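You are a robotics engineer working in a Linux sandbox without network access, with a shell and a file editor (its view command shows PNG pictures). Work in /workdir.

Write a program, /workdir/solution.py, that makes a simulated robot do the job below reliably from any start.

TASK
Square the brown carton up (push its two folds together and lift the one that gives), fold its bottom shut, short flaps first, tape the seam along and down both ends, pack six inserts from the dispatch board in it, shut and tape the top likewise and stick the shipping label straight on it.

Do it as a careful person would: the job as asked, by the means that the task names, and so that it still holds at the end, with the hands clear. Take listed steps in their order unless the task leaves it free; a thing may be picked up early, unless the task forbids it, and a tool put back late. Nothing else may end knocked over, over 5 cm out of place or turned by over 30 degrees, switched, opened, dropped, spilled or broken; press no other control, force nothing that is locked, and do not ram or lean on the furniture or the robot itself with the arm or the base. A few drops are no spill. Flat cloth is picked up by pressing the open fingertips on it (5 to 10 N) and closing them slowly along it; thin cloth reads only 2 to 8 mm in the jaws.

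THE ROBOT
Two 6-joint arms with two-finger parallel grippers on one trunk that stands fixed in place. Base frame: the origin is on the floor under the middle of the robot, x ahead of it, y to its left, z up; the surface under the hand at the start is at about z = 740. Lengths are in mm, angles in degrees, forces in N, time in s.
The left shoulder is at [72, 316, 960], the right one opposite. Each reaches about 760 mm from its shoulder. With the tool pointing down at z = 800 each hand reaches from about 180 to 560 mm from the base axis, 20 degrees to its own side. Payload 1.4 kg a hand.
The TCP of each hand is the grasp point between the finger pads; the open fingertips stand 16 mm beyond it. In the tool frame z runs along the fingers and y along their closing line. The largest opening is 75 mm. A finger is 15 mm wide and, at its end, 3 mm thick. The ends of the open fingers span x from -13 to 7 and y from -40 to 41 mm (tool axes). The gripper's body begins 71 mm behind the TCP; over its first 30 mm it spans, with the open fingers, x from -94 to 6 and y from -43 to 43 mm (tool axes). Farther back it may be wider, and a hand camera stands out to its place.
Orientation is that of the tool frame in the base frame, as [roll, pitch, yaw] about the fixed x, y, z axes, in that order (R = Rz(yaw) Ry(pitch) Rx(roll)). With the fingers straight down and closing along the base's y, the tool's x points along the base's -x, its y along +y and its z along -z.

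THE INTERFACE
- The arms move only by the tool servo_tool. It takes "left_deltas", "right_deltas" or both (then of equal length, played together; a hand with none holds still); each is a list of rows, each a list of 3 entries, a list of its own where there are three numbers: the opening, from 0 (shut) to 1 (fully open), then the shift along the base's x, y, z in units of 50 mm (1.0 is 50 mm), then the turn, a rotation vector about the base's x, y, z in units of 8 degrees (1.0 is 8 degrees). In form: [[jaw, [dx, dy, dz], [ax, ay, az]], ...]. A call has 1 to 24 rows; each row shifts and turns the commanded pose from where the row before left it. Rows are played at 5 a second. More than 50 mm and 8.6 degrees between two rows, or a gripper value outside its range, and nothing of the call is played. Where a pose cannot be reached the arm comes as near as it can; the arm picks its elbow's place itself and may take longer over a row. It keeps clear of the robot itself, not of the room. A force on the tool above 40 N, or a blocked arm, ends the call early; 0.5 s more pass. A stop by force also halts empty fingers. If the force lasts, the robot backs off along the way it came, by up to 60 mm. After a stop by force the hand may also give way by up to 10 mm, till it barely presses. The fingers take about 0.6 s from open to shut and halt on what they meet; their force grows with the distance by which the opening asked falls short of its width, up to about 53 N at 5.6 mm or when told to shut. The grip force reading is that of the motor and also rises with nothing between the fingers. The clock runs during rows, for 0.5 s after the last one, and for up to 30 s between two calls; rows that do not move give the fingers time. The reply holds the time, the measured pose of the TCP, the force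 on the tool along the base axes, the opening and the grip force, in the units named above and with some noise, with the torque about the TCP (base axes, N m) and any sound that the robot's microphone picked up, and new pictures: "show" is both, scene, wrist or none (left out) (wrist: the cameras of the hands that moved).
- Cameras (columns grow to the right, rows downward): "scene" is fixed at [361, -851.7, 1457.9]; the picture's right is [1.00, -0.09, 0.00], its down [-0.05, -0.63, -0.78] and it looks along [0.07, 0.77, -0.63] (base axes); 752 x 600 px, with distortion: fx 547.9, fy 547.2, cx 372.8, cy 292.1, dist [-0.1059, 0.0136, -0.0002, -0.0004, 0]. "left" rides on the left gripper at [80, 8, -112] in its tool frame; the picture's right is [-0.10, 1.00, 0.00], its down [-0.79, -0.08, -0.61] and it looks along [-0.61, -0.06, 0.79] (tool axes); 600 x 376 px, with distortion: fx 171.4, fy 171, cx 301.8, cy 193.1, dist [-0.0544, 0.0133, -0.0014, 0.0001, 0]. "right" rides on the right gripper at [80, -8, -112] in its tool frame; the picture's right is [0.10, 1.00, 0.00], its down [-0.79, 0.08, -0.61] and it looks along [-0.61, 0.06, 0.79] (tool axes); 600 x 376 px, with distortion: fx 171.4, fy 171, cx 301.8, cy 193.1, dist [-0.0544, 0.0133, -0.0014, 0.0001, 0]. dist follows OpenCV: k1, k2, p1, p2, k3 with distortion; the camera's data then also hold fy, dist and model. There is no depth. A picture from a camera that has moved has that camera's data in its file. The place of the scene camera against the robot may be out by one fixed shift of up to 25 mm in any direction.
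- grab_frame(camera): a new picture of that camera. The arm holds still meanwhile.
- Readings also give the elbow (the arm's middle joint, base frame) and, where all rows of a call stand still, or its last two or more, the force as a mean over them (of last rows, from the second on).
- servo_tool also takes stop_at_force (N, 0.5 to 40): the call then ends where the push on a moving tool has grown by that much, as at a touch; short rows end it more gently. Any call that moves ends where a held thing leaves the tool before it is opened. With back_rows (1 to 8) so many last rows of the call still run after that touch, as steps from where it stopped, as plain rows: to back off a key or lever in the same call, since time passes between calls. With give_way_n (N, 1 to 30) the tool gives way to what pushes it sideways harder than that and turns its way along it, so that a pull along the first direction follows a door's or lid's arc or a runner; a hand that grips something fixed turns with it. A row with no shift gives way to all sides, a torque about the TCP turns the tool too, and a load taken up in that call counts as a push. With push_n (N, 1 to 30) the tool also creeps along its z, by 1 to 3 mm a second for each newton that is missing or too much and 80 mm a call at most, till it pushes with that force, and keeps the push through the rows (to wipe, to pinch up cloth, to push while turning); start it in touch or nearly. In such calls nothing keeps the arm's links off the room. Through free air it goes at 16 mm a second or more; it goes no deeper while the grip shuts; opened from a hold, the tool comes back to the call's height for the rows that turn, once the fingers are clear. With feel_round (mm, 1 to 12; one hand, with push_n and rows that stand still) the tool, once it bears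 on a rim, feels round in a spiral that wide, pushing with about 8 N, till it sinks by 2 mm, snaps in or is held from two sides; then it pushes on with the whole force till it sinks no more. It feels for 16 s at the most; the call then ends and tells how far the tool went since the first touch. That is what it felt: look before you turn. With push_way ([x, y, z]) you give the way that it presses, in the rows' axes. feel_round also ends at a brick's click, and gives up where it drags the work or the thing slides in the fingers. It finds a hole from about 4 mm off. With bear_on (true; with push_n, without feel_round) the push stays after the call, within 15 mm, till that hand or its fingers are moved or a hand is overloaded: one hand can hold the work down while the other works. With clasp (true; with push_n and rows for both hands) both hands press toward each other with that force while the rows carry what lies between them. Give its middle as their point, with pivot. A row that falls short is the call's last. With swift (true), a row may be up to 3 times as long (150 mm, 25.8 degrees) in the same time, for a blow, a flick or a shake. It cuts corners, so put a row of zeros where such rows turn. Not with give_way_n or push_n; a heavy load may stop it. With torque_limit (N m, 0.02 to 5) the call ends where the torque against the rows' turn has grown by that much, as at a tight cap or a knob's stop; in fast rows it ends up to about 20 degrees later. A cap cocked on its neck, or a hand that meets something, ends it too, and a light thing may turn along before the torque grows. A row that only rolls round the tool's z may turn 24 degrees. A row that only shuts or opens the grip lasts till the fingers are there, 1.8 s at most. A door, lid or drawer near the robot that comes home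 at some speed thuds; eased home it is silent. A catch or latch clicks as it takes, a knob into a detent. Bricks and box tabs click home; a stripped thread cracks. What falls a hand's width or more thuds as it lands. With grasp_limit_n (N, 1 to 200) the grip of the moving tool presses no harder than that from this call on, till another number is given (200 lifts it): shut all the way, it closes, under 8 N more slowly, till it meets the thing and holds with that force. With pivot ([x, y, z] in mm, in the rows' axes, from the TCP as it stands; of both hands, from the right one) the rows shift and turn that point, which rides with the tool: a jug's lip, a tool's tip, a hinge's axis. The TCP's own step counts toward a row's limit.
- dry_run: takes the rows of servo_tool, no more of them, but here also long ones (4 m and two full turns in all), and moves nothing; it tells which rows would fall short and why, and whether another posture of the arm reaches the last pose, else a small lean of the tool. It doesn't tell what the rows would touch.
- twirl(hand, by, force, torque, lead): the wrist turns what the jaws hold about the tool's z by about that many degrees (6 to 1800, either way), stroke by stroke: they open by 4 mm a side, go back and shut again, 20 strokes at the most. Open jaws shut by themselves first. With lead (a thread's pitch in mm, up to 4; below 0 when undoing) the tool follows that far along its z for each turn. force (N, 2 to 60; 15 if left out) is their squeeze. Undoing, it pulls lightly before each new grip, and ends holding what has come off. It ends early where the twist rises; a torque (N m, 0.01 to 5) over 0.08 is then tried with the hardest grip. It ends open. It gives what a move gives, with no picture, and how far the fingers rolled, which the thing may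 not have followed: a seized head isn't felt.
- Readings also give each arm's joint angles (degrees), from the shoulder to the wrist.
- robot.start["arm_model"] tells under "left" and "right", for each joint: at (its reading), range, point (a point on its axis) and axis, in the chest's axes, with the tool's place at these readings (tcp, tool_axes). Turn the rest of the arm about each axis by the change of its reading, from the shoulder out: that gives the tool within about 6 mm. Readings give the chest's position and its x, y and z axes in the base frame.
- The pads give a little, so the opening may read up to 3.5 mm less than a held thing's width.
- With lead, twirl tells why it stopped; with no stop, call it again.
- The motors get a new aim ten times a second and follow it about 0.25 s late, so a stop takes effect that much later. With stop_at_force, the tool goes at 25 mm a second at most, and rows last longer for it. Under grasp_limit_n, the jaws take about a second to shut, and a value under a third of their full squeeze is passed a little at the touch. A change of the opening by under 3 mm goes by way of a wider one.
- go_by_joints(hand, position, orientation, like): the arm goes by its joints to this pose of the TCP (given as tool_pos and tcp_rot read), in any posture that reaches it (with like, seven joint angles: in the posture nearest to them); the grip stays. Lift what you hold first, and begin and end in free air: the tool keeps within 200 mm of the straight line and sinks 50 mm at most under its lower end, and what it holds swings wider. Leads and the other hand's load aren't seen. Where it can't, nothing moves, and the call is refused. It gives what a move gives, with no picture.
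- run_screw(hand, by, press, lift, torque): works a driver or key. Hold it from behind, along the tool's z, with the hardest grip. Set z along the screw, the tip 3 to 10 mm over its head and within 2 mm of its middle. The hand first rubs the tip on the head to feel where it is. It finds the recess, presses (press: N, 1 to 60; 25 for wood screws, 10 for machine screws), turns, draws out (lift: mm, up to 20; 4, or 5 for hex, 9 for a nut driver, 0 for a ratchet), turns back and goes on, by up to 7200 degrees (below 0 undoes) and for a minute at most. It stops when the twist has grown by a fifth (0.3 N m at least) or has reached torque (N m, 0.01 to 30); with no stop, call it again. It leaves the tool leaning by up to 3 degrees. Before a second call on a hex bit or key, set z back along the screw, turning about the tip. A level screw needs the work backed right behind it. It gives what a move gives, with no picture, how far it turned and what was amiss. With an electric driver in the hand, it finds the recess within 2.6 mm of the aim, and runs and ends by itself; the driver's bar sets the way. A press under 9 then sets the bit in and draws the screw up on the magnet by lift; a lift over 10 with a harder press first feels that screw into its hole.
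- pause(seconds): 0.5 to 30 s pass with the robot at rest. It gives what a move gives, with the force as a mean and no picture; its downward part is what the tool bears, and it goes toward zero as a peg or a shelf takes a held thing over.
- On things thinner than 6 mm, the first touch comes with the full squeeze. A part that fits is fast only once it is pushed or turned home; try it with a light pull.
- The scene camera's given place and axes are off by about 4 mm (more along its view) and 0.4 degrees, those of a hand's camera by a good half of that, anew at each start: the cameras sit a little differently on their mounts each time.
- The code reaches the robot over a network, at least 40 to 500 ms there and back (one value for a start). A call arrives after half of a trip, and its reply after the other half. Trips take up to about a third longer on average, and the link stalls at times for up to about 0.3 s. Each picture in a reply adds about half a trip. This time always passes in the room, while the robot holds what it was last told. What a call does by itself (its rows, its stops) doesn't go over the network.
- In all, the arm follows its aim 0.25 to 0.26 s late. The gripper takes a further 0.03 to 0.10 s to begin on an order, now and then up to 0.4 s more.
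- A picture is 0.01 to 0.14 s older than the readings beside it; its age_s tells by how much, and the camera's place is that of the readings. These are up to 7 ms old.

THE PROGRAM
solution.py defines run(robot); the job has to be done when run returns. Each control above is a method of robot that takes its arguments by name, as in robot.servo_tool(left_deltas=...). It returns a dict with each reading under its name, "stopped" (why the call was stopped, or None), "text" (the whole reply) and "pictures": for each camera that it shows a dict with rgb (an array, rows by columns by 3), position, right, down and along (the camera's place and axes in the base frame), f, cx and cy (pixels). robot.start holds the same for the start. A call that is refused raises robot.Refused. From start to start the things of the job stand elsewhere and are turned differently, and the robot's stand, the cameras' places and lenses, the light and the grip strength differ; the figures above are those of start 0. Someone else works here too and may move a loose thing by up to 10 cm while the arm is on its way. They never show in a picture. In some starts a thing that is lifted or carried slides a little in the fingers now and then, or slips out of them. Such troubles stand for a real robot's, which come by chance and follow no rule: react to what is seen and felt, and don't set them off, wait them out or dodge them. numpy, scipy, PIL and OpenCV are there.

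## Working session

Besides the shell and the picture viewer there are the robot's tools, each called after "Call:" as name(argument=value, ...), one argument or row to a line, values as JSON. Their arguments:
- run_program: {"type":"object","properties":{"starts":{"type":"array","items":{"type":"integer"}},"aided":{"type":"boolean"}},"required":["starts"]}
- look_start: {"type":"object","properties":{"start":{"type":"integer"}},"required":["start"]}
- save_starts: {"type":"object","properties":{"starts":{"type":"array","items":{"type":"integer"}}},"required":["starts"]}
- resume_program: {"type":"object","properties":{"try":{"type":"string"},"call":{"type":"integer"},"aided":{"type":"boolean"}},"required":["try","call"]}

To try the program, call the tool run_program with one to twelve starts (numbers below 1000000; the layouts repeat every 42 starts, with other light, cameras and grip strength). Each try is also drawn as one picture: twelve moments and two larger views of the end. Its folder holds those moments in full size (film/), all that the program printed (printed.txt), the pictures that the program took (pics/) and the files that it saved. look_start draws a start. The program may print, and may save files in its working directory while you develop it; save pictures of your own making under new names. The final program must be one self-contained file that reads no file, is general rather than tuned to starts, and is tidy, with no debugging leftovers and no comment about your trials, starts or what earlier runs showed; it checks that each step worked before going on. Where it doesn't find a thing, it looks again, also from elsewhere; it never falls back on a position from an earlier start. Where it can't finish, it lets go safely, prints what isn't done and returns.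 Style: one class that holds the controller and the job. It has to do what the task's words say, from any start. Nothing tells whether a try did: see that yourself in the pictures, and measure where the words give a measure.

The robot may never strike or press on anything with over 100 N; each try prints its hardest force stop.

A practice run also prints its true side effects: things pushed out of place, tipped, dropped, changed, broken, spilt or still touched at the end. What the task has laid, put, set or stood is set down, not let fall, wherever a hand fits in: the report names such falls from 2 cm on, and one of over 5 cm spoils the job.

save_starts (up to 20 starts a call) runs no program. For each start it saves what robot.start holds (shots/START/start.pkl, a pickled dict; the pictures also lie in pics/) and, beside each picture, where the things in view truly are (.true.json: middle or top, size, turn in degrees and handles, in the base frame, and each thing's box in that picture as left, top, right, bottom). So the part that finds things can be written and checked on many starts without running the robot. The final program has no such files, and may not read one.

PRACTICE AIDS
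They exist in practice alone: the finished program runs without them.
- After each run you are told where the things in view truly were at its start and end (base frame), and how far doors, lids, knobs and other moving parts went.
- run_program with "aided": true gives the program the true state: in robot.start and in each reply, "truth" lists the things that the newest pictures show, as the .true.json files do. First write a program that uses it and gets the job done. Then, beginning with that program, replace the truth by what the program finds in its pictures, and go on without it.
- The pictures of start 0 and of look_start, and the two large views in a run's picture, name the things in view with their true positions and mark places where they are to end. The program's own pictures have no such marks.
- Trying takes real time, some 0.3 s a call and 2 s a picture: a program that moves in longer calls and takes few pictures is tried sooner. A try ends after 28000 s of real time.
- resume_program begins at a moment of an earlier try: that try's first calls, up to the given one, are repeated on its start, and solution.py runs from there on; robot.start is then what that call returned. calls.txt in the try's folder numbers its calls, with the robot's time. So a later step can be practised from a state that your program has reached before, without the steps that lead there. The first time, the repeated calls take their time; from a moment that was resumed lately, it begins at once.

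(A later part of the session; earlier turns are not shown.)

Call:
run_program(
  starts=[128,167,139,141,144,146,150,153,156,159,162,165],
  aided=true,
)

```text
start 128: the program ran to its end; ended at 1833 s after 943 calls; force stops 0; side effects: none; picture: runs/069_start128/film.png
truly, at the start (base frame, mm): brown carton middle [338.0, -74.0, 742.0], turned -91.0 degrees; insert middle [540.0, 169.0, 765.0], turned 21.0 degrees; brown carton inside top [294.0, -73.0, 828.0], turned -91.0 degrees; insert middle [464.0, 137.0, 765.0], turned 24.0 degrees; insert middle [424.0, 230.0, 765.0], turned 23.0 degrees; insert middle [383.0, 324.0, 765.0], turned 22.0 degrees; insert middle [499.0, 263.0, 765.0], turned 25.0 degrees; insert middle [459.0, 357.0, 765.0], turned 24.0 degrees; shipping label middle [443.0, -583.0, 823.0], turned -91.0 degrees; brown carton left bottom flap middle [249.0, -37.0, 749.0], turned to 0.0 degrees (shut 90.0, open 0.0); brown carton front bottom flap middle [245.0, -72.0, 742.0], turned to 0.0 degrees (shut 90.0, open 0.0); brown carton left wall middle [339.0, -39.0, 749.0], turned to 2.0 degrees (shut 90.0, open 0.0); brown carton left top flap middle [429.0, -41.0, 749.0], turned to 0.0 degrees (shut 90.0, open 0.0); brown carton front top flap middle [432.0, -76.0, 742.0], turned to 0.0 degrees (shut 90.0, open 0.0); brown carton back bottom flap middle [241.0, -242.0, 752.0], turned to 0.0 degrees (shut 90.0, open 0.0); brown carton back wall middle [335.0, -244.0, 752.0], turned to 178.0 degrees (shut 90.0, open 0.0)
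truly, at the end (base frame, mm): brown carton middle [555.0, -60.0, 792.0], turned -59.0 degrees; shipping label middle [446.0, -123.0, 845.0], turned 33.0 degrees; blue tape gun middle [392.0, -438.0, 777.0], turned 1.0 degrees; taping board middle [400.0, -513.0, 744.0], turned -91.0 degrees; label feeder middle [469.0, -584.0, 785.0], turned -91.0 degrees; dispatch board middle [463.0, 243.0, 744.0], turned 23.0 degrees; brown carton back wall middle [409.0, -154.0, 792.0], turned to 92.2 degrees (shut 90.0, open 0.0); brown carton back top flap middle [446.0, -132.0, 843.0], turned to 90.0 degrees (shut 90.0, open 0.0); brown carton right top flap middle [520.0, -175.0, 839.0], turned to 89.8 degrees (shut 90.0, open 0.0); brown carton right wall middle [544.0, -212.0, 792.0], turned to 87.8 degrees (shut 90.0, open 0.0)
truly, parts that move: brown carton left bottom flap turns from 90 (shut) to 0 (open) degrees: 0 at the start, 0 to 161.1 on the way, 89.7 at the end; brown carton front bottom flap turns from 90 (shut) to 0 (open) degrees: 0 at the start, -4.4 to 90.3 on the way, 90 at the end; brown carton left wall turns from 90 (shut) to 0 (open) degrees: 2 at the start, 2 to 135 on the way, 87.8 at the end; brown carton left top flap turns from 90 (shut) to 0 (open) degrees: 0 at the start, -2.7 to 131.4 on the way, 89.8 at the end; brown carton front top flap turns from 90 (shut) to 0 (open) degrees: 0 at the start, -4.7 to 90.3 on the way, 90.1 at the end; brown carton back bottom flap turns from 90 (shut) to 0 (open) degrees: 0 at the start, -3.9 to 90.3 on the way, 90 at the end; brown carton back wall turns from 90 (shut) to 0 (open) degrees: 178 at the start, 45 to 178 on the way, 92.2 at the end; brown carton right wall turns from 90 (shut) to 0 (open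) degrees: 2 at the start, 2 to 135 on the way, 87.8 at the end

start 167: the program ran to its end; ended at 672 s after 222 calls; force stops 0; side effects: pk carton front bottom is still touched; picture: runs/069_start167/film.png
truly, at the start (base frame, mm): brown carton middle [502.0, 26.0, 742.0], turned -85.0 degrees; insert middle [640.0, 289.0, 765.0], turned -139.0 degrees; brown carton inside top [458.0, 22.0, 828.0], turned -85.0 degrees; insert middle [505.0, 442.0, 765.0], turned -138.0 degrees; insert middle [579.0, 234.0, 765.0], turned -138.0 degrees; insert middle [572.0, 365.0, 765.0], turned -138.0 degrees; insert middle [511.0, 311.0, 765.0], turned -136.0 degrees; insert middle [443.0, 387.0, 765.0], turned -141.0 degrees; shipping label middle [602.0, -478.0, 823.0], turned -89.0 degrees; brown carton front bottom flap middle [409.0, 18.0, 742.0], turned to 0.0 degrees (shut 90.0, open 0.0); brown carton left bottom flap middle [409.0, 53.0, 749.0], turned to 0.0 degrees (shut 90.0, open 0.0); brown carton back bottom flap middle [424.0, -151.0, 752.0], turned to 0.0 degrees (shut 90.0, open 0.0); brown carton right bottom flap middle [431.0, -186.0, 745.0], turned to -0.0 degrees (shut 90.0, open 0.0); brown carton left wall middle [499.0, 61.0, 749.0], turned to 2.0 degrees (shut 90.0, open 0.0); brown carton back wall middle [518.0, -143.0, 752.0], turned to 178.0 degrees (shut 90.0, open 0.0); brown carton right wall middle [521.0, -178.0, 745.0], turned to 2.0 degrees (shut 90.0, open 0.0)
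truly, at the end (base frame, mm): brown carton middle [193.0, -20.0, 807.0], turned -90.0 degrees; insert middle [640.0, 289.0, 765.0], turned -139.0 degrees; brown carton inside top [242.0, -20.0, 891.0], turned -90.0 degrees; insert middle [505.0, 442.0, 765.0], turned -137.0 degrees; insert middle [579.0, 234.0, 765.0], turned -137.0 degrees; insert middle [572.0, 365.0, 765.0], turned -138.0 degrees; insert middle [511.0, 311.0, 765.0], turned -136.0 degrees; insert middle [443.0, 387.0, 765.0], turned -140.0 degrees; shipping label middle [602.0, -478.0, 823.0], turned -89.0 degrees; brown carton right bottom flap middle [218.0, -144.0, 929.0], turned to -0.0 degrees (shut 90.0, open 0.0); taping board middle [555.0, -410.0, 744.0], turned -89.0 degrees; brown carton right wall middle [267.0, -144.0, 854.0], turned to 88.9 degrees (shut 90.0, open 0.0); blue tape gun middle [557.0, -341.0, 777.0], turned 3.0 degrees; label feeder middle [628.0, -478.0, 785.0], turned -89.0 degrees; dispatch board middle [539.0, 341.0, 744.0], turned -138.0 degrees; brown carton right top flap middle [315.0, -144.0, 778.0], turned to 0.1 degrees (shut 90.0, open 0.0)
truly, parts that move: brown carton front bottom flap turns from 90 (shut) to 0 (open) degrees: 0 at the start, 0 to 0.2 on the way, 0.2 at the end; brown carton left bottom flap turns from 90 (shut) to 0 (open) degrees: 0 at the start, 0 to 0.6 on the way, 0.5 at the end; brown carton back bottom flap turns from 90 (shut) to 0 (open) degrees: 0 at the start, 0 to 8.9 on the way, 1.4 at the end; brown carton right bottom flap turns from 90 (shut) to 0 (open) degrees: -0 at the start, -0 to -0 on the way, -0 at the end; brown carton left wall turns from 90 (shut) to 0 (open) degrees: 2 at the start, 2 to 135 on the way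, 89.2 at the end; brown carton back wall turns from 90 (shut) to 0 (open) degrees: 178 at the start, 45 to 178 on the way, 91 at the end; brown carton right wall turns from 90 (shut) to 0 (open) degrees: 2 at the start, 2 to 135 on the way, 88.9 at the end; brown carton back top flap turns from 90 (shut) to 0 (open) degrees: 0 at the start, 0 to 1.3 on the way, 0.9 at the end

start 139: the program ran to its end; ended at 1805 s after 861 calls; force stops 0; side effects: none; picture: runs/069_start139/film.png
truly, at the start (base frame, mm): brown carton middle [521.0, 140.0, 742.0], turned -92.0 degrees; insert middle [501.0, 423.0, 765.0], turned -86.0 degrees; brown carton inside top [476.0, 142.0, 828.0], turned -92.0 degrees; insert middle [399.0, 416.0, 765.0], turned -85.0 degrees; insert middle [608.0, 349.0, 765.0], turned -85.0 degrees; insert middle [506.0, 342.0, 765.0], turned -84.0 degrees; insert middle [405.0, 335.0, 765.0], turned -88.0 degrees; insert middle [603.0, 430.0, 765.0], turned -87.0 degrees; shipping label middle [524.0, -375.0, 823.0], turned -89.0 degrees; brown carton back bottom flap middle [420.0, -26.0, 752.0], turned to 0.0 degrees (shut 90.0, open 0.0); brown carton right bottom flap middle [422.0, -61.0, 745.0], turned to -0.0 degrees (shut 90.0, open 0.0); brown carton front bottom flap middle [427.0, 144.0, 742.0], turned to 0.0 degrees (shut 90.0, open 0.0); brown carton left bottom flap middle [432.0, 179.0, 749.0], turned to 0.0 degrees (shut 90.0, open 0.0); brown carton back wall middle [513.0, -30.0, 752.0], turned to 178.0 degrees (shut 90.0, open 0.0); brown carton left wall middle [522.0, 175.0, 749.0], turned to 2.0 degrees (shut 90.0, open 0.0); blue tape gun middle [479.0, -237.0, 777.0], turned 3.0 degrees
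truly, at the end (base frame, mm): brown carton middle [512.0, 53.0, 792.0], turned -47.0 degrees; shipping label middle [413.0, -23.0, 845.0], turned 44.0 degrees; dispatch board middle [500.0, 382.0, 744.0], turned -86.0 degrees; label feeder middle [551.0, -375.0, 785.0], turned -88.0 degrees; taping board middle [479.0, -307.0, 744.0], turned -89.0 degrees; blue tape gun middle [474.0, -240.0, 777.0], turned 2.0 degrees; brown carton left wall middle [367.0, 81.0, 792.0], turned to 87.8 degrees (shut 90.0, open 0.0)
truly, parts that move: brown carton back bottom flap turns from 90 (shut) to 0 (open) degrees: 0 at the start, 0 to 90.3 on the way, 90 at the end; brown carton right bottom flap turns from 90 (shut) to 0 (open) degrees: -0 at the start, -0 to 160.7 on the way, 89.8 at the end; brown carton front bottom flap turns from 90 (shut) to 0 (open) degrees: 0 at the start, -3.6 to 90.3 on the way, 90 at the end; brown carton left bottom flap turns from 90 (shut) to 0 (open) degrees: 0 at the start, 0 to 161.2 on the way, 89.7 at the end; brown carton back wall turns from 90 (shut) to 0 (open) degrees: 178 at the start, 45 to 178 on the way, 92.2 at the end; brown carton left wall turns from 90 (shut) to 0 (open) degrees: 2 at the start, 2 to 135 on the way, 87.8 at the end; brown carton left top flap turns from 90 (shut) to 0 (open) degrees: 0 at the start, 0 to 131.4 on the way, 89.8 at the end; brown carton front top flap turns from 90 (shut) to 0 (open) degrees: 0 at the start, -1.8 to 90.3 on the way, 90.1 at the end

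start 141: the program ran to its end; ended at 1745 s after 891 calls; force stops 0; side effects: none; picture: runs/069_start141/film.png
truly, at the start (base frame, mm): brown carton middle [362.0, 133.0, 742.0], turned -84.0 degrees; insert middle [293.0, 395.0, 765.0], turned -28.0 degrees; brown carton inside top [318.0, 128.0, 828.0], turned -84.0 degrees; insert middle [465.0, 532.0, 765.0], turned -28.0 degrees; insert middle [393.0, 573.0, 765.0], turned -30.0 degrees; insert middle [365.0, 354.0, 765.0], turned -31.0 degrees; insert middle [343.0, 484.0, 765.0], turned -29.0 degrees; insert middle [415.0, 443.0, 765.0], turned -27.0 degrees; shipping label middle [439.0, -393.0, 823.0], turned -82.0 degrees; brown carton back bottom flap middle [287.0, -46.0, 752.0], turned to 0.0 degrees (shut 90.0, open 0.0); brown carton front bottom flap middle [269.0, 123.0, 742.0], turned to 0.0 degrees (shut 90.0, open 0.0); brown carton back wall middle [380.0, -36.0, 752.0], turned to 178.0 degrees (shut 90.0, open 0.0); brown carton left bottom flap middle [269.0, 158.0, 749.0], turned to 0.0 degrees (shut 90.0, open 0.0); brown carton left wall middle [358.0, 168.0, 749.0], turned to 2.0 degrees (shut 90.0, open 0.0); brown carton back top flap middle [473.0, -26.0, 752.0], turned to 0.0 degrees (shut 90.0, open 0.0); brown carton front top flap middle [455.0, 143.0, 742.0], turned to 0.0 degrees (shut 90.0, open 0.0)
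truly, at the end (base frame, mm): brown carton middle [544.0, 38.0, 792.0], turned -44.0 degrees; shipping label middle [452.0, -43.0, 845.0], turned 48.0 degrees; dispatch board middle [377.0, 460.0, 744.0], turned -29.0 degrees; label feeder middle [478.0, -404.0, 785.0], turned -84.0 degrees; taping board middle [400.0, -342.0, 744.0], turned -84.0 degrees; blue tape gun middle [373.0, -267.0, 777.0], turned 10.0 degrees
truly, parts that move: brown carton back bottom flap turns from 90 (shut) to 0 (open) degrees: 0 at the start, 0 to 90.3 on the way, 90 at the end; brown carton front bottom flap turns from 90 (shut) to 0 (open) degrees: 0 at the start, -6.1 to 90.3 on the way, 90 at the end; brown carton back wall turns from 90 (shut) to 0 (open) degrees: 178 at the start, 45 to 178 on the way, 92.2 at the end; brown carton left bottom flap turns from 90 (shut) to 0 (open) degrees: 0 at the start, 0 to 163 on the way, 89.7 at the end; brown carton left wall turns from 90 (shut) to 0 (open) degrees: 2 at the start, 2 to 135 on the way, 87.8 at the end; brown carton back top flap turns from 90 (shut) to 0 (open) degrees: 0 at the start, -13 to 90.3 on the way, 89.7 at the end; brown carton front top flap turns from 90 (shut) to 0 (open) degrees: 0 at the start, -1.3 to 90.3 on the way, 90 at the end; brown carton left top flap turns from 90 (shut) to 0 (open) degrees: 0 at the start, 0 to 131.4 on the way, 89.7 at the end

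start 144: the program ran to its end; ended at 1915 s after 916 calls; force stops 0; side effects: none; picture: runs/069_start144/film.png
truly, at the start (base frame, mm): brown carton middle [449.0, -78.0, 742.0], turned -94.0 degrees; insert middle [380.0, 284.0, 765.0], turned -22.0 degrees; brown carton inside top [404.0, -74.0, 828.0], turned -94.0 degrees; insert middle [495.0, 347.0, 765.0], turned -21.0 degrees; insert middle [456.0, 253.0, 765.0], turned -20.0 degrees; insert middle [418.0, 158.0, 765.0], turned -24.0 degrees; insert middle [419.0, 378.0, 765.0], turned -23.0 degrees; insert middle [342.0, 189.0, 765.0], turned -21.0 degrees; shipping label middle [520.0, -591.0, 823.0], turned -86.0 degrees; brown carton left bottom flap middle [362.0, -36.0, 749.0], turned to 0.0 degrees (shut 90.0, open 0.0); brown carton front bottom flap middle [355.0, -71.0, 742.0], turned to 0.0 degrees (shut 90.0, open 0.0); dispatch board middle [417.0, 265.0, 744.0], turned -22.0 degrees; brown carton back bottom flap middle [343.0, -240.0, 752.0], turned to 0.0 degrees (shut 90.0, open 0.0); brown carton left wall middle [451.0, -42.0, 749.0], turned to 2.0 degrees (shut 90.0, open 0.0); brown carton right bottom flap middle [345.0, -276.0, 745.0], turned to -0.0 degrees (shut 90.0, open 0.0); brown carton back wall middle [437.0, -247.0, 752.0], turned to 178.0 degrees (shut 90.0, open 0.0)
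truly, at the end (base frame, mm): brown carton middle [548.0, -15.0, 792.0], turned -50.0 degrees; shipping label middle [445.0, -83.0, 845.0], turned 47.0 degrees; blue tape gun middle [464.0, -455.0, 777.0], turned 6.0 degrees; taping board middle [472.0, -526.0, 744.0], turned -85.0 degrees; label feeder middle [548.0, -590.0, 785.0], turned -85.0 degrees; dispatch board middle [417.0, 265.0, 744.0], turned -22.0 degrees; brown carton back wall middle [419.0, -131.0, 792.0], turned to 92.0 degrees (shut 90.0, open 0.0); brown carton back top flap middle [452.0, -103.0, 843.0], turned to 89.9 degrees (shut 90.0, open 0.0); brown carton right top flap middle [533.0, -134.0, 839.0], turned to 89.8 degrees (shut 90.0, open 0.0); brown carton right wall middle [562.0, -166.0, 792.0], turned to 88.0 degrees (shut 90.0, open 0.0)
truly, parts that move: brown carton left bottom flap turns from 90 (shut) to 0 (open) degrees: 0 at the start, 0 to 160.9 on the way, 89.7 at the end; brown carton front bottom flap turns from 90 (shut) to 0 (open) degrees: 0 at the start, -5.3 to 90.3 on the way, 90 at the end; brown carton back bottom flap turns from 90 (shut) to 0 (open) degrees: 0 at the start, -2 to 90.3 on the way, 90 at the end; brown carton left wall turns from 90 (shut) to 0 (open) degrees: 2 at the start, 2 to 135 on the way, 88 at the end; brown carton right bottom flap turns from 90 (shut) to 0 (open) degrees: -0 at the start, -0.1 to 160.7 on the way, 89.7 at the end; brown carton back wall turns from 90 (shut) to 0 (open) degrees: 178 at the start, 45 to 178 on the way, 92 at the end; brown carton right wall turns from 90 (shut) to 0 (open) degrees: 2 at the start, 2 to 135 on the way, 88 at the end; brown carton left top flap turns from 90 (shut) to 0 (open) degrees: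 0 at the start, -2.4 to 131.4 on the way, 89.8 at the end

start 146: the program ran to its end; ended at 1757 s after 824 calls; force stops 0; side effects: none; picture: runs/069_start146/film.png
truly, at the start (base frame, mm): brown carton middle [369.0, 53.0, 742.0], turned -93.0 degrees; insert middle [354.0, 333.0, 765.0], turned 110.0 degrees; brown carton inside top [325.0, 55.0, 828.0], turned -93.0 degrees; insert middle [450.0, 366.0, 765.0], turned 111.0 degrees; insert middle [547.0, 399.0, 765.0], turned 107.0 degrees; insert middle [477.0, 289.0, 765.0], turned 109.0 degrees; insert middle [380.0, 256.0, 765.0], turned 108.0 degrees; insert middle [573.0, 322.0, 765.0], turned 110.0 degrees; shipping label middle [437.0, -477.0, 823.0], turned -89.0 degrees; brown carton back bottom flap middle [267.0, -112.0, 752.0], turned to 0.0 degrees (shut 90.0, open 0.0); brown carton front bottom flap middle [276.0, 58.0, 742.0], turned to 0.0 degrees (shut 90.0, open 0.0); brown carton left bottom flap middle [281.0, 93.0, 749.0], turned to 0.0 degrees (shut 90.0, open 0.0); brown carton back wall middle [361.0, -117.0, 752.0], turned to 178.0 degrees (shut 90.0, open 0.0); brown carton right bottom flap middle [269.0, -147.0, 745.0], turned to -0.0 degrees (shut 90.0, open 0.0); brown carton left wall middle [371.0, 88.0, 749.0], turned to 2.0 degrees (shut 90.0, open 0.0); brown carton right wall middle [359.0, -152.0, 745.0], turned to 2.0 degrees (shut 90.0, open 0.0)
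truly, at the end (base frame, mm): brown carton middle [525.0, 26.0, 792.0], turned -51.0 degrees; shipping label middle [421.0, -53.0, 846.0], turned 41.0 degrees; label feeder middle [470.0, -479.0, 785.0], turned -88.0 degrees; blue tape gun middle [384.0, -346.0, 777.0], turned 4.0 degrees; taping board middle [397.0, -412.0, 744.0], turned -88.0 degrees; dispatch board middle [467.0, 329.0, 744.0], turned 109.0 degrees; brown carton back wall middle [395.0, -89.0, 792.0], turned to 92.3 degrees (shut 90.0, open 0.0)
truly, parts that move: brown carton back bottom flap turns from 90 (shut) to 0 (open) degrees: 0 at the start, 0 to 90.3 on the way, 90 at the end; brown carton front bottom flap turns from 90 (shut) to 0 (open) degrees: 0 at the start, -3.1 to 90.3 on the way, 90 at the end; brown carton left bottom flap turns from 90 (shut) to 0 (open) degrees: 0 at the start, 0 to 159.8 on the way, 89.7 at the end; brown carton back wall turns from 90 (shut) to 0 (open) degrees: 178 at the start, 45 to 178 on the way, 92.3 at the end; brown carton right bottom flap turns from 90 (shut) to 0 (open) degrees: -0 at the start, -0 to 163.9 on the way, 89.7 at the end; brown carton left wall turns from 90 (shut) to 0 (open) degrees: 2 at the start, 2 to 135 on the way, 87.7 at the end; brown carton right wall turns from 90 (shut) to 0 (open) degrees: 2 at the start, 2 to 135 on the way, 87.7 at the end; brown carton right top flap turns from 90 (shut) to 0 (open) degrees: -0 at the start, -0 to 131.4 on the way, 89.8 at the end

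start 150: the program ran to its end; ended at 2029 s after 901 calls; force stops 0; side effects: none; picture: runs/069_start150/film.png
truly, at the start (base frame, mm): brown carton middle [398.0, -65.0, 742.0], turned -87.0 degrees; insert middle [372.0, 248.0, 765.0], turned 15.0 degrees; brown carton inside top [353.0, -68.0, 828.0], turned -87.0 degrees; insert middle [477.0, 171.0, 765.0], turned 13.0 degrees; insert middle [398.0, 150.0, 765.0], turned 16.0 degrees; insert middle [346.0, 347.0, 765.0], turned 14.0 degrees; insert middle [451.0, 270.0, 765.0], turned 17.0 degrees; insert middle [425.0, 368.0, 765.0], turned 16.0 degrees; shipping label middle [518.0, -583.0, 823.0], turned -87.0 degrees; brown carton left bottom flap middle [306.0, -36.0, 749.0], turned to 0.0 degrees (shut 90.0, open 0.0); brown carton front bottom flap middle [304.0, -71.0, 742.0], turned to 0.0 degrees (shut 90.0, open 0.0); brown carton left wall middle [396.0, -30.0, 749.0], turned to 2.0 degrees (shut 90.0, open 0.0); brown carton back bottom flap middle [314.0, -241.0, 752.0], turned to 0.0 degrees (shut 90.0, open 0.0); dispatch board middle [413.0, 255.0, 744.0], turned 15.0 degrees; brown carton back wall middle [408.0, -235.0, 752.0], turned to 178.0 degrees (shut 90.0, open 0.0); brown carton left top flap middle [485.0, -25.0, 749.0], turned to 0.0 degrees (shut 90.0, open 0.0)
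truly, at the end (base frame, mm): brown carton middle [539.0, -29.0, 792.0], turned -58.0 degrees; shipping label middle [426.0, -94.0, 845.0], turned 34.0 degrees; blue tape gun middle [468.0, -449.0, 777.0], turned 4.0 degrees; taping board middle [473.0, -518.0, 744.0], turned -87.0 degrees; label feeder middle [548.0, -584.0, 785.0], turned -87.0 degrees; dispatch board middle [413.0, 255.0, 744.0], turned 15.0 degrees; brown carton back wall middle [394.0, -125.0, 792.0], turned to 92.1 degrees (shut 90.0, open 0.0); brown carton right top flap middle [507.0, -145.0, 839.0], turned to 89.8 degrees (shut 90.0, open 0.0); brown carton back top flap middle [431.0, -103.0, 843.0], turned to 89.8 degrees (shut 90.0, open 0.0); brown carton right wall middle [531.0, -181.0, 792.0], turned to 87.9 degrees (shut 90.0, open 0.0)
truly, parts that move: brown carton left bottom flap turns from 90 (shut) to 0 (open) degrees: 0 at the start, 0 to 161.5 on the way, 89.7 at the end; brown carton front bottom flap turns from 90 (shut) to 0 (open) degrees: 0 at the start, -5.6 to 90.3 on the way, 90 at the end; brown carton left wall turns from 90 (shut) to 0 (open) degrees: 2 at the start, 2 to 135 on the way, 87.9 at the end; brown carton back bottom flap turns from 90 (shut) to 0 (open) degrees: 0 at the start, -1.5 to 90.3 on the way, 90 at the end; brown carton back wall turns from 90 (shut) to 0 (open) degrees: 178 at the start, 45 to 178 on the way, 92.1 at the end; brown carton left top flap turns from 90 (shut) to 0 (open) degrees: 0 at the start, 0 to 131.4 on the way, 89.8 at the end; brown carton right bottom flap turns from 90 (shut) to 0 (open) degrees: -0 at the start, -0 to 160.8 on the way, 89.7 at the end; brown carton right wall turns from 90 (shut) to 0 (open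) degrees: 2 at the start, 2 to 135 on the way, 87.9 at the end

start 153: the program ran to its end; ended at 730 s after 327 calls; force stops 0; side effects: none; picture: runs/069_start153/film.png
truly, at the start (base frame, mm): brown carton middle [468.0, -9.0, 742.0], turned -97.0 degrees; insert middle [378.0, 240.0, 765.0], turned 76.0 degrees; brown carton inside top [424.0, -4.0, 828.0], turned -97.0 degrees; insert middle [396.0, 320.0, 765.0], turned 78.0 degrees; insert middle [477.0, 217.0, 765.0], turned 77.0 degrees; insert middle [495.0, 297.0, 765.0], turned 79.0 degrees; insert middle [577.0, 195.0, 765.0], turned 78.0 degrees; insert middle [595.0, 275.0, 765.0], turned 75.0 degrees; shipping label middle [473.0, -526.0, 823.0], turned -89.0 degrees; brown carton back bottom flap middle [354.0, -166.0, 752.0], turned to 0.0 degrees (shut 90.0, open 0.0); brown carton front bottom flap middle [375.0, 2.0, 742.0], turned to 0.0 degrees (shut 90.0, open 0.0); dispatch board middle [490.0, 256.0, 744.0], turned 77.0 degrees; brown carton left bottom flap middle [384.0, 37.0, 749.0], turned to 0.0 degrees (shut 90.0, open 0.0); brown carton back wall middle [448.0, -178.0, 752.0], turned to 178.0 degrees (shut 90.0, open 0.0); brown carton left wall middle [473.0, 26.0, 749.0], turned to 2.0 degrees (shut 90.0, open 0.0); brown carton back top flap middle [541.0, -189.0, 752.0], turned to 0.0 degrees (shut 90.0, open 0.0)
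truly, at the end (base frame, mm): brown carton middle [384.0, -125.0, 876.0], turned -28.0 degrees; insert middle [378.0, 240.0, 765.0], turned 76.0 degrees; insert middle [396.0, 320.0, 765.0], turned 78.0 degrees; insert middle [477.0, 217.0, 765.0], turned 77.0 degrees; insert middle [495.0, 297.0, 765.0], turned 79.0 degrees; insert middle [577.0, 195.0, 765.0], turned 78.0 degrees; insert middle [595.0, 275.0, 765.0], turned 75.0 degrees; shipping label middle [473.0, -526.0, 823.0], turned -89.0 degrees; blue tape gun middle [423.0, -386.0, 777.0], turned 3.0 degrees; taping board middle [427.0, -457.0, 744.0], turned -89.0 degrees; label feeder middle [499.0, -526.0, 785.0], turned -89.0 degrees; dispatch board middle [490.0, 256.0, 744.0], turned 77.0 degrees; brown carton front bottom flap middle [399.0, -98.0, 957.0], turned to 45.6 degrees (shut 90.0, open 0.0); brown carton front top flap middle [385.0, -124.0, 783.0], turned to 1.6 degrees (shut 90.0, open 0.0)
truly, parts that move: brown carton back bottom flap turns from 90 (shut) to 0 (open) degrees: 0 at the start, -2.2 to 90.3 on the way, 53.1 at the end; brown carton front bottom flap turns from 90 (shut) to 0 (open) degrees: 0 at the start, -5.7 to 90.3 on the way, 45.6 at the end; brown carton left bottom flap turns from 90 (shut) to 0 (open) degrees: 0 at the start, 0 to 167 on the way, 91.5 at the end; brown carton back wall turns from 90 (shut) to 0 (open) degrees: 178 at the start, 45 to 178 on the way, 92.2 at the end; brown carton left wall turns from 90 (shut) to 0 (open) degrees: 2 at the start, 2 to 135 on the way, 87.8 at the end; brown carton back top flap turns from 90 (shut) to 0 (open) degrees: 0 at the start, 0 to 7.6 on the way, 0.8 at the end; brown carton front top flap turns from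 90 (shut) to 0 (open) degrees: 0 at the start, -3 to 4.1 on the way, 1.6 at the end; brown carton left top flap turns from 90 (shut) to 0 (open) degrees: 0 at the start, 0 to 0.5 on the way, 0.5 at the end

start 156: the program ran to its end; ended at 642 s after 217 calls; force stops 0; side effects: none; picture: runs/069_start156/film.png
truly, at the start (base frame, mm): brown carton middle [493.0, 76.0, 742.0], turned -101.0 degrees; insert middle [419.0, 292.0, 765.0], turned 82.0 degrees; brown carton inside top [449.0, 85.0, 828.0], turned -101.0 degrees; insert middle [631.0, 349.0, 765.0], turned 81.0 degrees; insert middle [520.0, 280.0, 765.0], turned 83.0 degrees; insert middle [429.0, 374.0, 765.0], turned 84.0 degrees; insert middle [530.0, 361.0, 765.0], turned 85.0 degrees; insert middle [621.0, 267.0, 765.0], turned 84.0 degrees; shipping label middle [538.0, -440.0, 823.0], turned -88.0 degrees; brown carton back bottom flap middle [367.0, -72.0, 752.0], turned to 0.0 degrees (shut 90.0, open 0.0); brown carton front bottom flap middle [401.0, 95.0, 742.0], turned to 0.0 degrees (shut 90.0, open 0.0); brown carton left bottom flap middle [411.0, 128.0, 749.0], turned to 0.0 degrees (shut 90.0, open 0.0); brown carton back wall middle [460.0, -90.0, 752.0], turned to 178.0 degrees (shut 90.0, open 0.0); brown carton left wall middle [500.0, 111.0, 749.0], turned to 2.0 degrees (shut 90.0, open 0.0); dispatch board middle [529.0, 320.0, 744.0], turned 83.0 degrees; brown carton back top flap middle [552.0, -109.0, 752.0], turned to 0.0 degrees (shut 90.0, open 0.0)
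truly, at the end (base frame, mm): brown carton middle [375.0, 146.0, 932.0], turned 30.0 degrees; insert middle [419.0, 292.0, 765.0], turned 82.0 degrees; insert middle [631.0, 349.0, 765.0], turned 81.0 degrees; insert middle [520.0, 280.0, 765.0], turned 83.0 degrees; insert middle [429.0, 374.0, 765.0], turned 84.0 degrees; insert middle [530.0, 361.0, 765.0], turned 85.0 degrees; insert middle [621.0, 267.0, 765.0], turned 84.0 degrees; shipping label middle [538.0, -440.0, 823.0], turned -88.0 degrees; brown carton right bottom flap middle [453.0, 309.0, 878.0], turned to 0.0 degrees (shut 90.0, open 0.0); brown carton front bottom flap middle [327.0, 225.0, 947.0], turned to -1.1 degrees (shut 90.0, open 0.0); brown carton back bottom flap middle [366.0, 276.0, 784.0], turned to -0.6 degrees (shut 90.0, open 0.0); brown carton right wall middle [499.0, 233.0, 865.0], turned to 76.1 degrees (shut 90.0, open 0.0); taping board middle [490.0, -372.0, 744.0], turned -88.0 degrees; label feeder middle [563.0, -439.0, 785.0], turned -88.0 degrees; blue tape gun middle [490.0, -302.0, 777.0], turned 4.0 degrees; dispatch board middle [529.0, 320.0, 744.0], turned 83.0 degrees
truly, parts that move: brown carton back bottom flap turns from 90 (shut) to 0 (open) degrees: 0 at the start, -2.2 to 5.5 on the way, -0.6 at the end; brown carton front bottom flap turns from 90 (shut) to 0 (open) degrees: 0 at the start, -1.1 to 1 on the way, -1.1 at the end; brown carton left bottom flap turns from 90 (shut) to 0 (open) degrees: 0 at the start, -1 to 7.6 on the way, -1 at the end; brown carton back wall turns from 90 (shut) to 0 (open) degrees: 178 at the start, 45 to 178 on the way, 103.9 at the end; brown carton left wall turns from 90 (shut) to 0 (open) degrees: 2 at the start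, 2 to 135 on the way, 76.1 at the end; brown carton back top flap turns from 90 (shut) to 0 (open) degrees: 0 at the start, 0 to 2.4 on the way, 2.4 at the end; brown carton front top flap turns from 90 (shut) to 0 (open) degrees: 0 at the start, -1.2 to 0 on the way, -1.2 at the end; brown carton left top flap turns from 90 (shut) to 0 (open) degrees: 0 at the start, 0 to 1.5 on the way, 1.2 at the end

start 159: the program ran to its end; ended at 1774 s after 847 calls; force stops 0; side effects: none; picture: runs/069_start159/film.png
truly, at the start (base frame, mm): brown carton middle [381.0, 12.0, 742.0], turned -8.0 degrees; insert middle [586.0, 268.0, 765.0], turned 41.0 degrees; brown carton inside top [374.0, -32.0, 828.0], turned -8.0 degrees; insert middle [456.0, 286.0, 765.0], turned 43.0 degrees; insert middle [387.0, 360.0, 765.0], turned 42.0 degrees; insert middle [446.0, 416.0, 765.0], turned 44.0 degrees; insert middle [516.0, 342.0, 765.0], turned 45.0 degrees; insert middle [526.0, 211.0, 765.0], turned 44.0 degrees; shipping label middle [503.0, -527.0, 823.0], turned -92.0 degrees; brown carton left bottom flap middle [333.0, -72.0, 749.0], turned to 0.0 degrees (shut 90.0, open 0.0); brown carton left wall middle [346.0, 17.0, 749.0], turned to 2.0 degrees (shut 90.0, open 0.0); brown carton front bottom flap middle [367.0, -81.0, 742.0], turned to 0.0 degrees (shut 90.0, open 0.0); brown carton left top flap middle [359.0, 106.0, 749.0], turned to 0.0 degrees (shut 90.0, open 0.0); brown carton front top flap middle [394.0, 105.0, 742.0], turned to 0.0 degrees (shut 90.0, open 0.0); brown carton back bottom flap middle [535.0, -106.0, 752.0], turned to 0.0 degrees (shut 90.0, open 0.0); brown carton back wall middle [549.0, -13.0,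 752.0], turned to 178.0 degrees (shut 90.0, open 0.0)
truly, at the end (base frame, mm): brown carton middle [506.0, 19.0, 792.0], turned -50.0 degrees; shipping label middle [408.0, -58.0, 845.0], turned 42.0 degrees; taping board middle [463.0, -458.0, 744.0], turned -92.0 degrees; blue tape gun middle [471.0, -391.0, 777.0], turned 1.0 degrees; label feeder middle [532.0, -529.0, 785.0], turned -92.0 degrees; dispatch board middle [489.0, 311.0, 744.0], turned 43.0 degrees; brown carton back wall middle [377.0, -98.0, 792.0], turned to 92.3 degrees (shut 90.0, open 0.0)
truly, parts that move: brown carton left bottom flap turns from 90 (shut) to 0 (open) degrees: 0 at the start, 0 to 160.1 on the way, 89.7 at the end; brown carton left wall turns from 90 (shut) to 0 (open) degrees: 2 at the start, 2 to 135 on the way, 87.7 at the end; brown carton front bottom flap turns from 90 (shut) to 0 (open) degrees: 0 at the start, -3.9 to 90.3 on the way, 90 at the end; brown carton left top flap turns from 90 (shut) to 0 (open) degrees: 0 at the start, 0 to 131.4 on the way, 89.8 at the end; brown carton front top flap turns from 90 (shut) to 0 (open) degrees: 0 at the start, -0.7 to 90.3 on the way, 90.1 at the end; brown carton back bottom flap turns from 90 (shut) to 0 (open) degrees: 0 at the start, -4.7 to 90.3 on the way, 90 at the end; brown carton back wall turns from 90 (shut) to 0 (open) degrees: 178 at the start, 45 to 178 on the way, 92.3 at the end; brown carton back top flap turns from 90 (shut) to 0 (open) degrees: 0 at the start, -11.3 to 90.3 on the way, 89.7 at the end

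start 162: the program ran to its end; ended at 1887 s after 905 calls; force stops 0; side effects: none; picture: runs/069_start162/film.png
truly, at the start (base frame, mm): brown carton middle [384.0, 35.0, 742.0], turned -84.0 degrees; insert middle [394.0, 357.0, 765.0], turned 13.0 degrees; brown carton inside top [340.0, 31.0, 828.0], turned -84.0 degrees; insert middle [418.0, 258.0, 765.0], turned 14.0 degrees; insert middle [371.0, 457.0, 765.0], turned 12.0 degrees; insert middle [474.0, 376.0, 765.0], turned 15.0 degrees; insert middle [497.0, 277.0, 765.0], turned 11.0 degrees; insert middle [450.0, 476.0, 765.0], turned 14.0 degrees; shipping label middle [477.0, -480.0, 823.0], turned -87.0 degrees; brown carton left bottom flap middle [291.0, 61.0, 749.0], turned to 0.0 degrees (shut 90.0, open 0.0); brown carton front bottom flap middle [291.0, 26.0, 742.0], turned to 0.0 degrees (shut 90.0, open 0.0); dispatch board middle [435.0, 363.0, 744.0], turned 13.0 degrees; brown carton left wall middle [380.0, 70.0, 749.0], turned to 2.0 degrees (shut 90.0, open 0.0); brown carton back bottom flap middle [308.0, -143.0, 752.0], turned to 0.0 degrees (shut 90.0, open 0.0); brown carton back wall middle [401.0, -134.0, 752.0], turned to 178.0 degrees (shut 90.0, open 0.0); brown carton right bottom flap middle [315.0, -178.0, 745.0], turned to -0.0 degrees (shut 90.0, open 0.0)
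truly, at the end (base frame, mm): brown carton middle [528.0, 23.0, 792.0], turned -52.0 degrees; shipping label middle [422.0, -51.0, 845.0], turned 40.0 degrees; taping board middle [433.0, -415.0, 744.0], turned -87.0 degrees; blue tape gun middle [420.0, -344.0, 777.0], turned 5.0 degrees; label feeder middle [507.0, -481.0, 785.0], turned -87.0 degrees; dispatch board middle [435.0, 363.0, 744.0], turned 13.0 degrees; brown carton back wall middle [396.0, -90.0, 792.0], turned to 92.3 degrees (shut 90.0, open 0.0)
truly, parts that move: brown carton left bottom flap turns from 90 (shut) to 0 (open) degrees: 0 at the start, 0 to 164.1 on the way, 89.7 at the end; brown carton front bottom flap turns from 90 (shut) to 0 (open) degrees: 0 at the start, -4.6 to 90.3 on the way, 90 at the end; brown carton left wall turns from 90 (shut) to 0 (open) degrees: 2 at the start, 2 to 135 on the way, 87.7 at the end; brown carton back bottom flap turns from 90 (shut) to 0 (open) degrees: 0 at the start, 0 to 90.3 on the way, 90 at the end; brown carton back wall turns from 90 (shut) to 0 (open) degrees: 178 at the start, 45 to 178 on the way, 92.3 at the end; brown carton right bottom flap turns from 90 (shut) to 0 (open) degrees: -0 at the start, -0 to 159.3 on the way, 89.7 at the end; brown carton left top flap turns from 90 (shut) to 0 (open) degrees: 0 at the start, 0 to 131.4 on the way, 89.8 at the end; brown carton right wall turns from 90 (shut) to 0 (open) degrees: 2 at the start, 2 to 135 on the way, 87.7 at the end

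start 165: the program ran to its end; ended at 1950 s after 879 calls; force stops 0; side effects: none; picture: runs/069_start165/film.png
truly, at the start (base frame, mm): brown carton middle [431.0, 45.0, 742.0], turned -91.0 degrees; insert middle [385.0, 370.0, 765.0], turned 78.0 degrees; brown carton inside top [386.0, 46.0, 828.0], turned -91.0 degrees; insert middle [565.0, 243.0, 765.0], turned 78.0 degrees; insert middle [584.0, 323.0, 765.0], turned 75.0 degrees; insert middle [366.0, 291.0, 765.0], turned 76.0 degrees; insert middle [466.0, 267.0, 765.0], turned 77.0 degrees; insert middle [485.0, 347.0, 765.0], turned 79.0 degrees; shipping label middle [584.0, -484.0, 823.0], turned -81.0 degrees; brown carton front bottom flap middle [337.0, 46.0, 742.0], turned to 0.0 degrees (shut 90.0, open 0.0); brown carton left bottom flap middle [341.0, 81.0, 749.0], turned to 0.0 degrees (shut 90.0, open 0.0); brown carton back bottom flap middle [335.0, -124.0, 752.0], turned to 0.0 degrees (shut 90.0, open 0.0); brown carton left wall middle [431.0, 80.0, 749.0], turned to 2.0 degrees (shut 90.0, open 0.0); brown carton right bottom flap middle [338.0, -159.0, 745.0], turned to -0.0 degrees (shut 90.0, open 0.0); brown carton back wall middle [429.0, -125.0, 752.0], turned to 178.0 degrees (shut 90.0, open 0.0); dispatch board middle [479.0, 306.0, 744.0], turned 77.0 degrees
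truly, at the end (base frame, mm): brown carton middle [528.0, 16.0, 792.0], turned -52.0 degrees; shipping label middle [422.0, -66.0, 845.0], turned 40.0 degrees; dispatch board middle [479.0, 306.0, 744.0], turned 77.0 degrees; taping board middle [532.0, -425.0, 744.0], turned -80.0 degrees; blue tape gun middle [517.0, -355.0, 777.0], turned 11.0 degrees; label feeder middle [614.0, -482.0, 785.0], turned -80.0 degrees
truly, parts that move: brown carton front bottom flap turns from 90 (shut) to 0 (open) degrees: 0 at the start, -5 to 90.3 on the way, 90 at the end; brown carton left bottom flap turns from 90 (shut) to 0 (open) degrees: 0 at the start, 0 to 160.5 on the way, 89.7 at the end; brown carton back bottom flap turns from 90 (shut) to 0 (open) degrees: 0 at the start, 0 to 90.3 on the way, 90 at the end; brown carton left wall turns from 90 (shut) to 0 (open) degrees: 2 at the start, 2 to 135 on the way, 87.7 at the end; brown carton right bottom flap turns from 90 (shut) to 0 (open) degrees: -0 at the start, -0 to 164.1 on the way, 89.7 at the end; brown carton back wall turns from 90 (shut) to 0 (open) degrees: 178 at the start, 45 to 178 on the way, 92.3 at the end; brown carton left top flap turns from 90 (shut) to 0 (open) degrees: 0 at the start, -0.8 to 131.4 on the way, 89.8 at the end; brown carton right wall turns from 90 (shut) to 0 (open) degrees: 2 at the start, 2 to 135 on the way, 87.7 at the end
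```

```bash
cd /workdir; bash dev/sm 069 170 10
```

```text
# 069_start128: 13 done; t=0 127 301 342 545 774 845 1256 1464 1604 1642 1728 1810  real 2770
 found label [ 446.9 -574.6 -90.2] 0.46
 rips [2. 0.]
 rips [2. 5.]
 [572] ! ['stopped in row 6 (left hand): the held thing left the tool; the commanded pose is now the measured one']
FAIL pack the inserts pack:1797>take_insert:1754>move:2061>move:469>follow:445 the arm was stopped: stopped in row 6 (left hand): the held thing left the tool; the comman
 rips [2. 4.]
 choose take and lay the label [-42. 38. 1. 40. 45.] 1.02
 choose press the label [75. 0.] 1.03
 label [ 3.4 46.1 0. ] 2.2630015311824963 0.46
# 069_start139: 13 done; t=0 137 291 327 485 691 761 1146 1454 1599 1640 1703 1781  real 2603
 found label [ 533.4 -372. -88.4] 0.65
 rips [3. 5.]
 [557] ! ["right hand out of reach, approached as far as the arm can: row 1 (row 1: the arm can't take that pose from this posture; short by 0.0 mm and 3.0 degrees)"]
FAIL fold its top shut fold_shut:1394>bring:1384>drag:1304>grip:503>send:422 the arm fell short of its way
 rips [3. 4.]
 choose take and lay the label [-42. 38. 1. 40. 45.] 1.03
 choose press the label [75. 0.] 1.03
 label [16.3 37.6 0. ] 0.6875720272666115 0.73
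# 069_start141: 13 done; t=0 128 304 340 514 697 763 1115 1349 1496 1534 1650 1722  real 2584
 found label [ 426.3 -397.1 -82.2] 0.64
 rips [3. 3.]
 [718] ! ['stopped in row 3 (right hand): the arm was blocked; the commanded pose is now the measured one']
 rips [3. 5.]
 choose take and lay the label [-32. 45. 1. 40. 45.] 0.34
 choose press the label [75. 0.] 1.03
 label [17.4 34.9 0. ] 1.624819222714052 0.65
# 069_start144: 13 done; t=0 137 362 404 608 816 916 1351 1561 1708 1748 1808 1890  real 2794
 found label [ 486.5 -611.7 -87.7] 0.47
 rips [3. 4.]
 rips [4. 5.]
 choose take and lay the label [-42. 38. 1. 40. 45.] 1.04
 choose press the label [75. 0.] 1.03
 label [19.4 35.9 0. ] 6.476853405082679 0.51
# 069_start146: 13 done; t=0 138 285 326 484 687 815 1182 1404 1551 1590 1658 1733  real 2638
 found label [ 426. -484.3 -88.5] 0.52
 rips [3. 5.]
 rips [3. 4.]
 choose take and lay the label [-32. 45. 1. 40. 45.] 0.83
 choose press the label [75. 0.] 1.03
 label [ 7. 43.7 0. ] 1.2787261644089085 0.6
# 069_start150: 13 done; t=0 143 308 349 662 886 971 1366 1632 1791 1838 1934 2004  real 2968
 found label [ 531.5 -571.3 -86. ] 0.5
 rips [3. 3.]
 rips [3. 5.]
 choose take and lay the label [-42. 38. 1. 40. 45.] 1.04
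 choose press the label [75. 0.] 1.02
 label [ 6. 42.1 0. ] 2.586249361359023 0.54
# 069_start153: 4 done; t=0 129 294 332 543 663  real 1023
 found label [ 489.9 -504. -86.8] 0.58
 [252] ! ['stopped in row 2 (right hand): the held thing left the tool; the commanded pose is now the measured one']
FAIL tape the bottom tape:2009>tape:1681>shift_gun:1525>lay_gun:1496>approach:608 the arm was stopped: stopped in row 2 (right hand): the held thing left the tool; the co
FAIL tape the bottom tape:2009>tape:1683>hold_flap:1572>choose:641 there is no reach or room to hold the flap
Not done: tape the bottom, turn it over, pack the inserts, fold its top shut, tape the top, put the tape gun back, take the label, stick it on, confirm the label
# 069_start156: 2 done; t=0 131 289 638  real 1035
 found label [ 543.7 -431.6 -86.2] 0.55
FAIL stand it up stand_up:1697>look_at_carton:1019>look:2055>look:1014 the carton is not to be seen
Not done: stand it up, fold its bottom shut, tape the bottom, turn it over, pack the inserts, fold its top shut, tape the top, put the tape gun back, take the label, stic
# 069_start159: 13 done; t=0 135 315 353 516 711 778 1216 1432 1582 1622 1683 1750  real 2618
 found label [ 515.3 -522.1 -91.9] 0.61
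 rips [2. 3.]
FAIL pack the inserts pack:1797>take_insert:1748>pick:1983>pick:1423>look:2055 the insert 5 is not to be seen
 rips [3. 5.]
 choose take and lay the label [-42. 38. 1. 40. 45.] 1.03
 choose press the label [75. 0.] 1.02
 label [ 7.5 38.1 0. ] 0.45642797452120476 0.62
# 069_start162: 13 done; t=0 135 381 427 642 846 916 1301 1551 1692 1732 1793 1863  real 2782
 found label [ 468.4 -481. -87. ] 0.54
 rips [2. 5.]
 rips [3. 5.]
 choose take and lay the label [-42. 45. 1. 40. 45.] 1.02
 choose press the label [75. 0.] 1.02
 label [11. 41.9 0. ] 1.5620560163636696 0.53
# 069_start165: 13 done; t=0 145 322 371 583 866 940 1337 1580 1739 1785 1849 1925  real 2899
 found label [ 589.8 -470.9 -79.1] 0.48
 rips [1. 5.]
 rips [4. 5.]
 rips [3. 4.]
 choose take and lay the label [-42. 38. 1. 40. 45.] 1.04
 choose press the label [75. 0.] 1.03
 label [ 8.2 50. 0. ] 0.986221653352402 0.52
# 069_start167: 2 done; t=0 128 275 668  real 1121
 found label [ 573.6 -497.8 -90.6] 0.47
FAIL stand it up stand_up:1697>look_at_carton:1019>look:2055>look:1014 the carton is not to be seen
Not done: stand it up, fold its bottom shut, tape the bottom, turn it over, pack the inserts, fold its top shut, tape the top, put the tape gun back, take the label, stic
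```

```bash
cd /workdir; for s in 156 167; do echo "## $s"; sed -n '/checkpoint s01/,$p' runs/069_start$s/log.txt | sed 's/  */ /g; s/ 0\. 0\. 0\. 0\. \]/]/' | cut -c1-140 | head -42; done
```

```text
## 156
== checkpoint s01 call 56 t 131.8 real 268
 look carton [474.8 0.1 80.5 2.2 0. 0. 0. 0.] 0.47
 true [474.3 0.6 747. 80. ] bW=178 lW=2 rW=2 tilt 0
 shove [474.8 0.1 80.5] [443.4 0.4 90. ] -1.2001815766248995 16.749640022821538
 choose slide the carton [115. 25. 85.] 1.06
 choose slide the carton [115. 25. 70.] 1.06
 look carton [452.2 1. 88.5 2.2 0. 0. 0. 0.] 0.38
 true [449.2 4.1 747. 88.1] bW=178 lW=2 rW=2 tilt 0
 choose stop the fold [ 5. 0. 18. -10.] 1.03
 choose lift the fold [ 5. 30. -15. 0.] 0.98
 most 21
 span 418 417
 span 418 392
 look carton [438.3 -72.3 84.8 60.2 0. 0. 0. 0.] 0.36
 look wide carton None [438.7 -72.1 84.6 62.5 0. 0. 0. 0.] 0.36
 true [437.3 -70.2 816.5 84.2] bW=121 lW=59 rW=59 tilt 0
 choose stop the edge [55. 0. 0.] 1.04
 choose bend the carton [0. 0.] 1.02
 look carton [439.3 -55.6 85.5 91.9 0. 0. 0. 0.] 0.4
 true [437.5 -54.2 829. 84.4] bW=88 lW=92 rW=92 tilt 0
Done: square the carton up
== checkpoint s02 call 111 t 289.4 real 488
 look carton [439.5 -55.8 84.3 91.7 0.1 0.4 -1.3 1.6] 0.43
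 true [437.5 -54.2 829. 84.4] bW=88 lW=92 rW=92 tilt 0
 choose clasp the carton [55. 42. 60. 0.] 1.03
 choose clasp the carton [ 55. 30. 60. -90.] 1.02
 look carton [425.6 -14.8 98.2 88.7 0.7 0.1 0.4 0.] 0.12
 look wide carton None [ 486.1 -149.7 91.9 90. 2.3 1.3 0.2 0.1] 0.19
 look wide carton lying [ 522.1 -142.9 85.1 89.9 0.7 0.9 -0.8 2.5] 0.17
 look wide carton on flaps [ 486.4 -149.4 92. 89.8 0.4 0.7 0.2 0.4] 0.18
 look carton [424.3 -17.9 99.6 90. 1. -0.5 0.2 0.] 0.12
 look wide carton None [ 485.4 -106.6 88.3 89.3 -0.6 0.3 0.5 1.2] 0.15
 look wide carton lying [ 411.2 -103.3 94.4 93.6 0.5 0.6 -1.1 1.9] 0.18
 look wide carton on flaps [ 311. -146.8 89.6 90.7 0. 1.9 0.7 0.7] 0.15
 look carton [426.3 -59. 93.5 90.9 -0.3 0.2 -0.1 -0.] 0.11
 look wide carton None [ 484.5 -105.5 91.1 86.2 -0.6 0.2 -0.5 0.6] 0.14
 look wide carton lying [ 415.1 -103.9 93.8 93.8 1. 0.9 -0.9 1.5] 0.19
 look wide carton on flaps [ 486. -148.6 91.5 88.8 -0.9 0.6 0. 0.] 0.14
 true [355. 83.1 894.5 147.5] bB=3 bW=97 lW=83 rW=83 tilt 89
FAIL stand it up stand_up:1697>look_at_carton:1019>look:2055>look:1014 the carton is not to be seen
[137] at t=365 | l p[ 342.6 130. 1043.6] e[-16.2 7.8 -54.6] F[0. 0. 0.] o0 | r p[ 233. -72.5 1024.4] e[1.6 1.7 1.5] F[0. 0. 0.] o0
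 true [354.5 83.1 894.5 147.7] bB=3 bW=97 lW=83 rW=83 tilt 89
## 167
== checkpoint s01 call 56 t 128.8 real 209
 look carton [498.6 -75.7 92.9 2.2 0. 0. 0. 0.] 0.53
 true [498.7 -74.7 747. 93.2] bW=178 lW=2 rW=2 tilt 0
 shove [498.6 -75.7 92.9] [442.5 -65.4 90. ] 2.136604730708086 11.348273853628086
 choose slide the carton [115. 25. 85.] 1.06
 choose slide the carton [115. 25. 70.] 1.05
 look carton [448.8 -69. 91.9 2.2 0. 0. 0. 0.] 0.44
 true [451. -66.5 747. 91.7] bW=178 lW=2 rW=2 tilt False
 choose stop the fold [14. 0. 26. 0.] 1.05
 choose lift the fold [ 5. 0. -15. 0.] 0.31
 most 21
 span 415 414
 span 415 390
 look carton [ 446.8 -143. 92.2 56.6 0. 0. 0. 0.] 0.38
 look wide carton None [ 447.8 -141.5 91.4 56.7 0. 0. 0. 0.] 0.38
 true [ 446.3 -138.8 813. 91.2] bW=125 lW=55 rW=55 tilt False
 choose stop the edge [55. 0. 0.] 1.05
 choose bend the carton [ 0. -10.] 1.03
 look carton [ 446.1 -120.2 91.6 90.9 0. 0. 0. 0.] 0.41
 true [ 444.1 -116.8 829. 90.8] bW=89 lW=91 rW=91 tilt 0
Done: square the carton up
== checkpoint s02 call 108 t 275.2 real 411
 look carton [ 447.2 -118.4 90.6 90.2 0.1 0.6 -2.3 0.4] 0.43
 true [ 444.1 -116.8 829. 90.8] bW=89 lW=91 rW=91 tilt 0
 choose clasp the carton [55. 42. 60. 0.] 1.04
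 choose clasp the carton [ 55. 42. 45. -60.] 1.02
 look carton [444.5 -30.2 88.5 86. -1.9 0.1 0.5 0.7] 0.19
 look wide carton None [448.3 68.5 88. 87.1 1.3 -0.5 1. -1.8] 0.24
 look wide carton lying [ 495.7 -122. 91.1 89.3 -0.1 0.5 -2.1 -0.3] 0.2
 look wide carton on flaps [448. 66.5 87.8 89.5 0.5 -0.5 0.5 -1.3] 0.25
 look carton [446. -24.1 88.1 91.1 -0.1 0.3 0.4 -0.3] 0.17
 look wide carton None [448.4 68.1 88.2 87.7 0.4 0. 0. -1.8] 0.18
 look wide carton lying [494.1 -83.5 89.2 90.3 -0.6 1.1 -0.9 0.3] 0.19
 look wide carton on flaps [447.4 27.6 88.1 91.3 -0.8 -0.1 -0.3 -0.5] 0.19
 look carton [444.5 -42. 88.5 90.6 -0.9 -0.1 -0.4 0.] 0.15
 look wide carton None [450.4 -92.2 92.2 91.1 0.7 -0.6 0.4 -1.4] 0.18
 look wide carton lying [499.2 -2.3 86.4 90.4 -0.2 0.6 -1.8 0.2] 0.17
 look wide carton on flaps [ 450.7 -146.7 92.1 88.3 -0.3 -0.9 -1.1 -0.2] 0.18
 true [257. -35.4 854. 87.9] bB=2 bW=97 lW=83 rW=83 tilt 56
FAIL stand it up stand_up:1697>look_at_carton:1019>look:2055>look:1014 the carton is not to be seen
[135] at t=364 | l p[ 354.9 56. 1061.9] e[-0.1 0.5 0.9] F[0. 0. 0.] o0 | r p[ 367.5 -201.9 1001.9] e[2. 0.7 2.2] F[0. 0. 0.] o0
 true [257. -35.4 854. 87.9] bB=2 bW=97 lW=83 rW=83 tilt 56
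```

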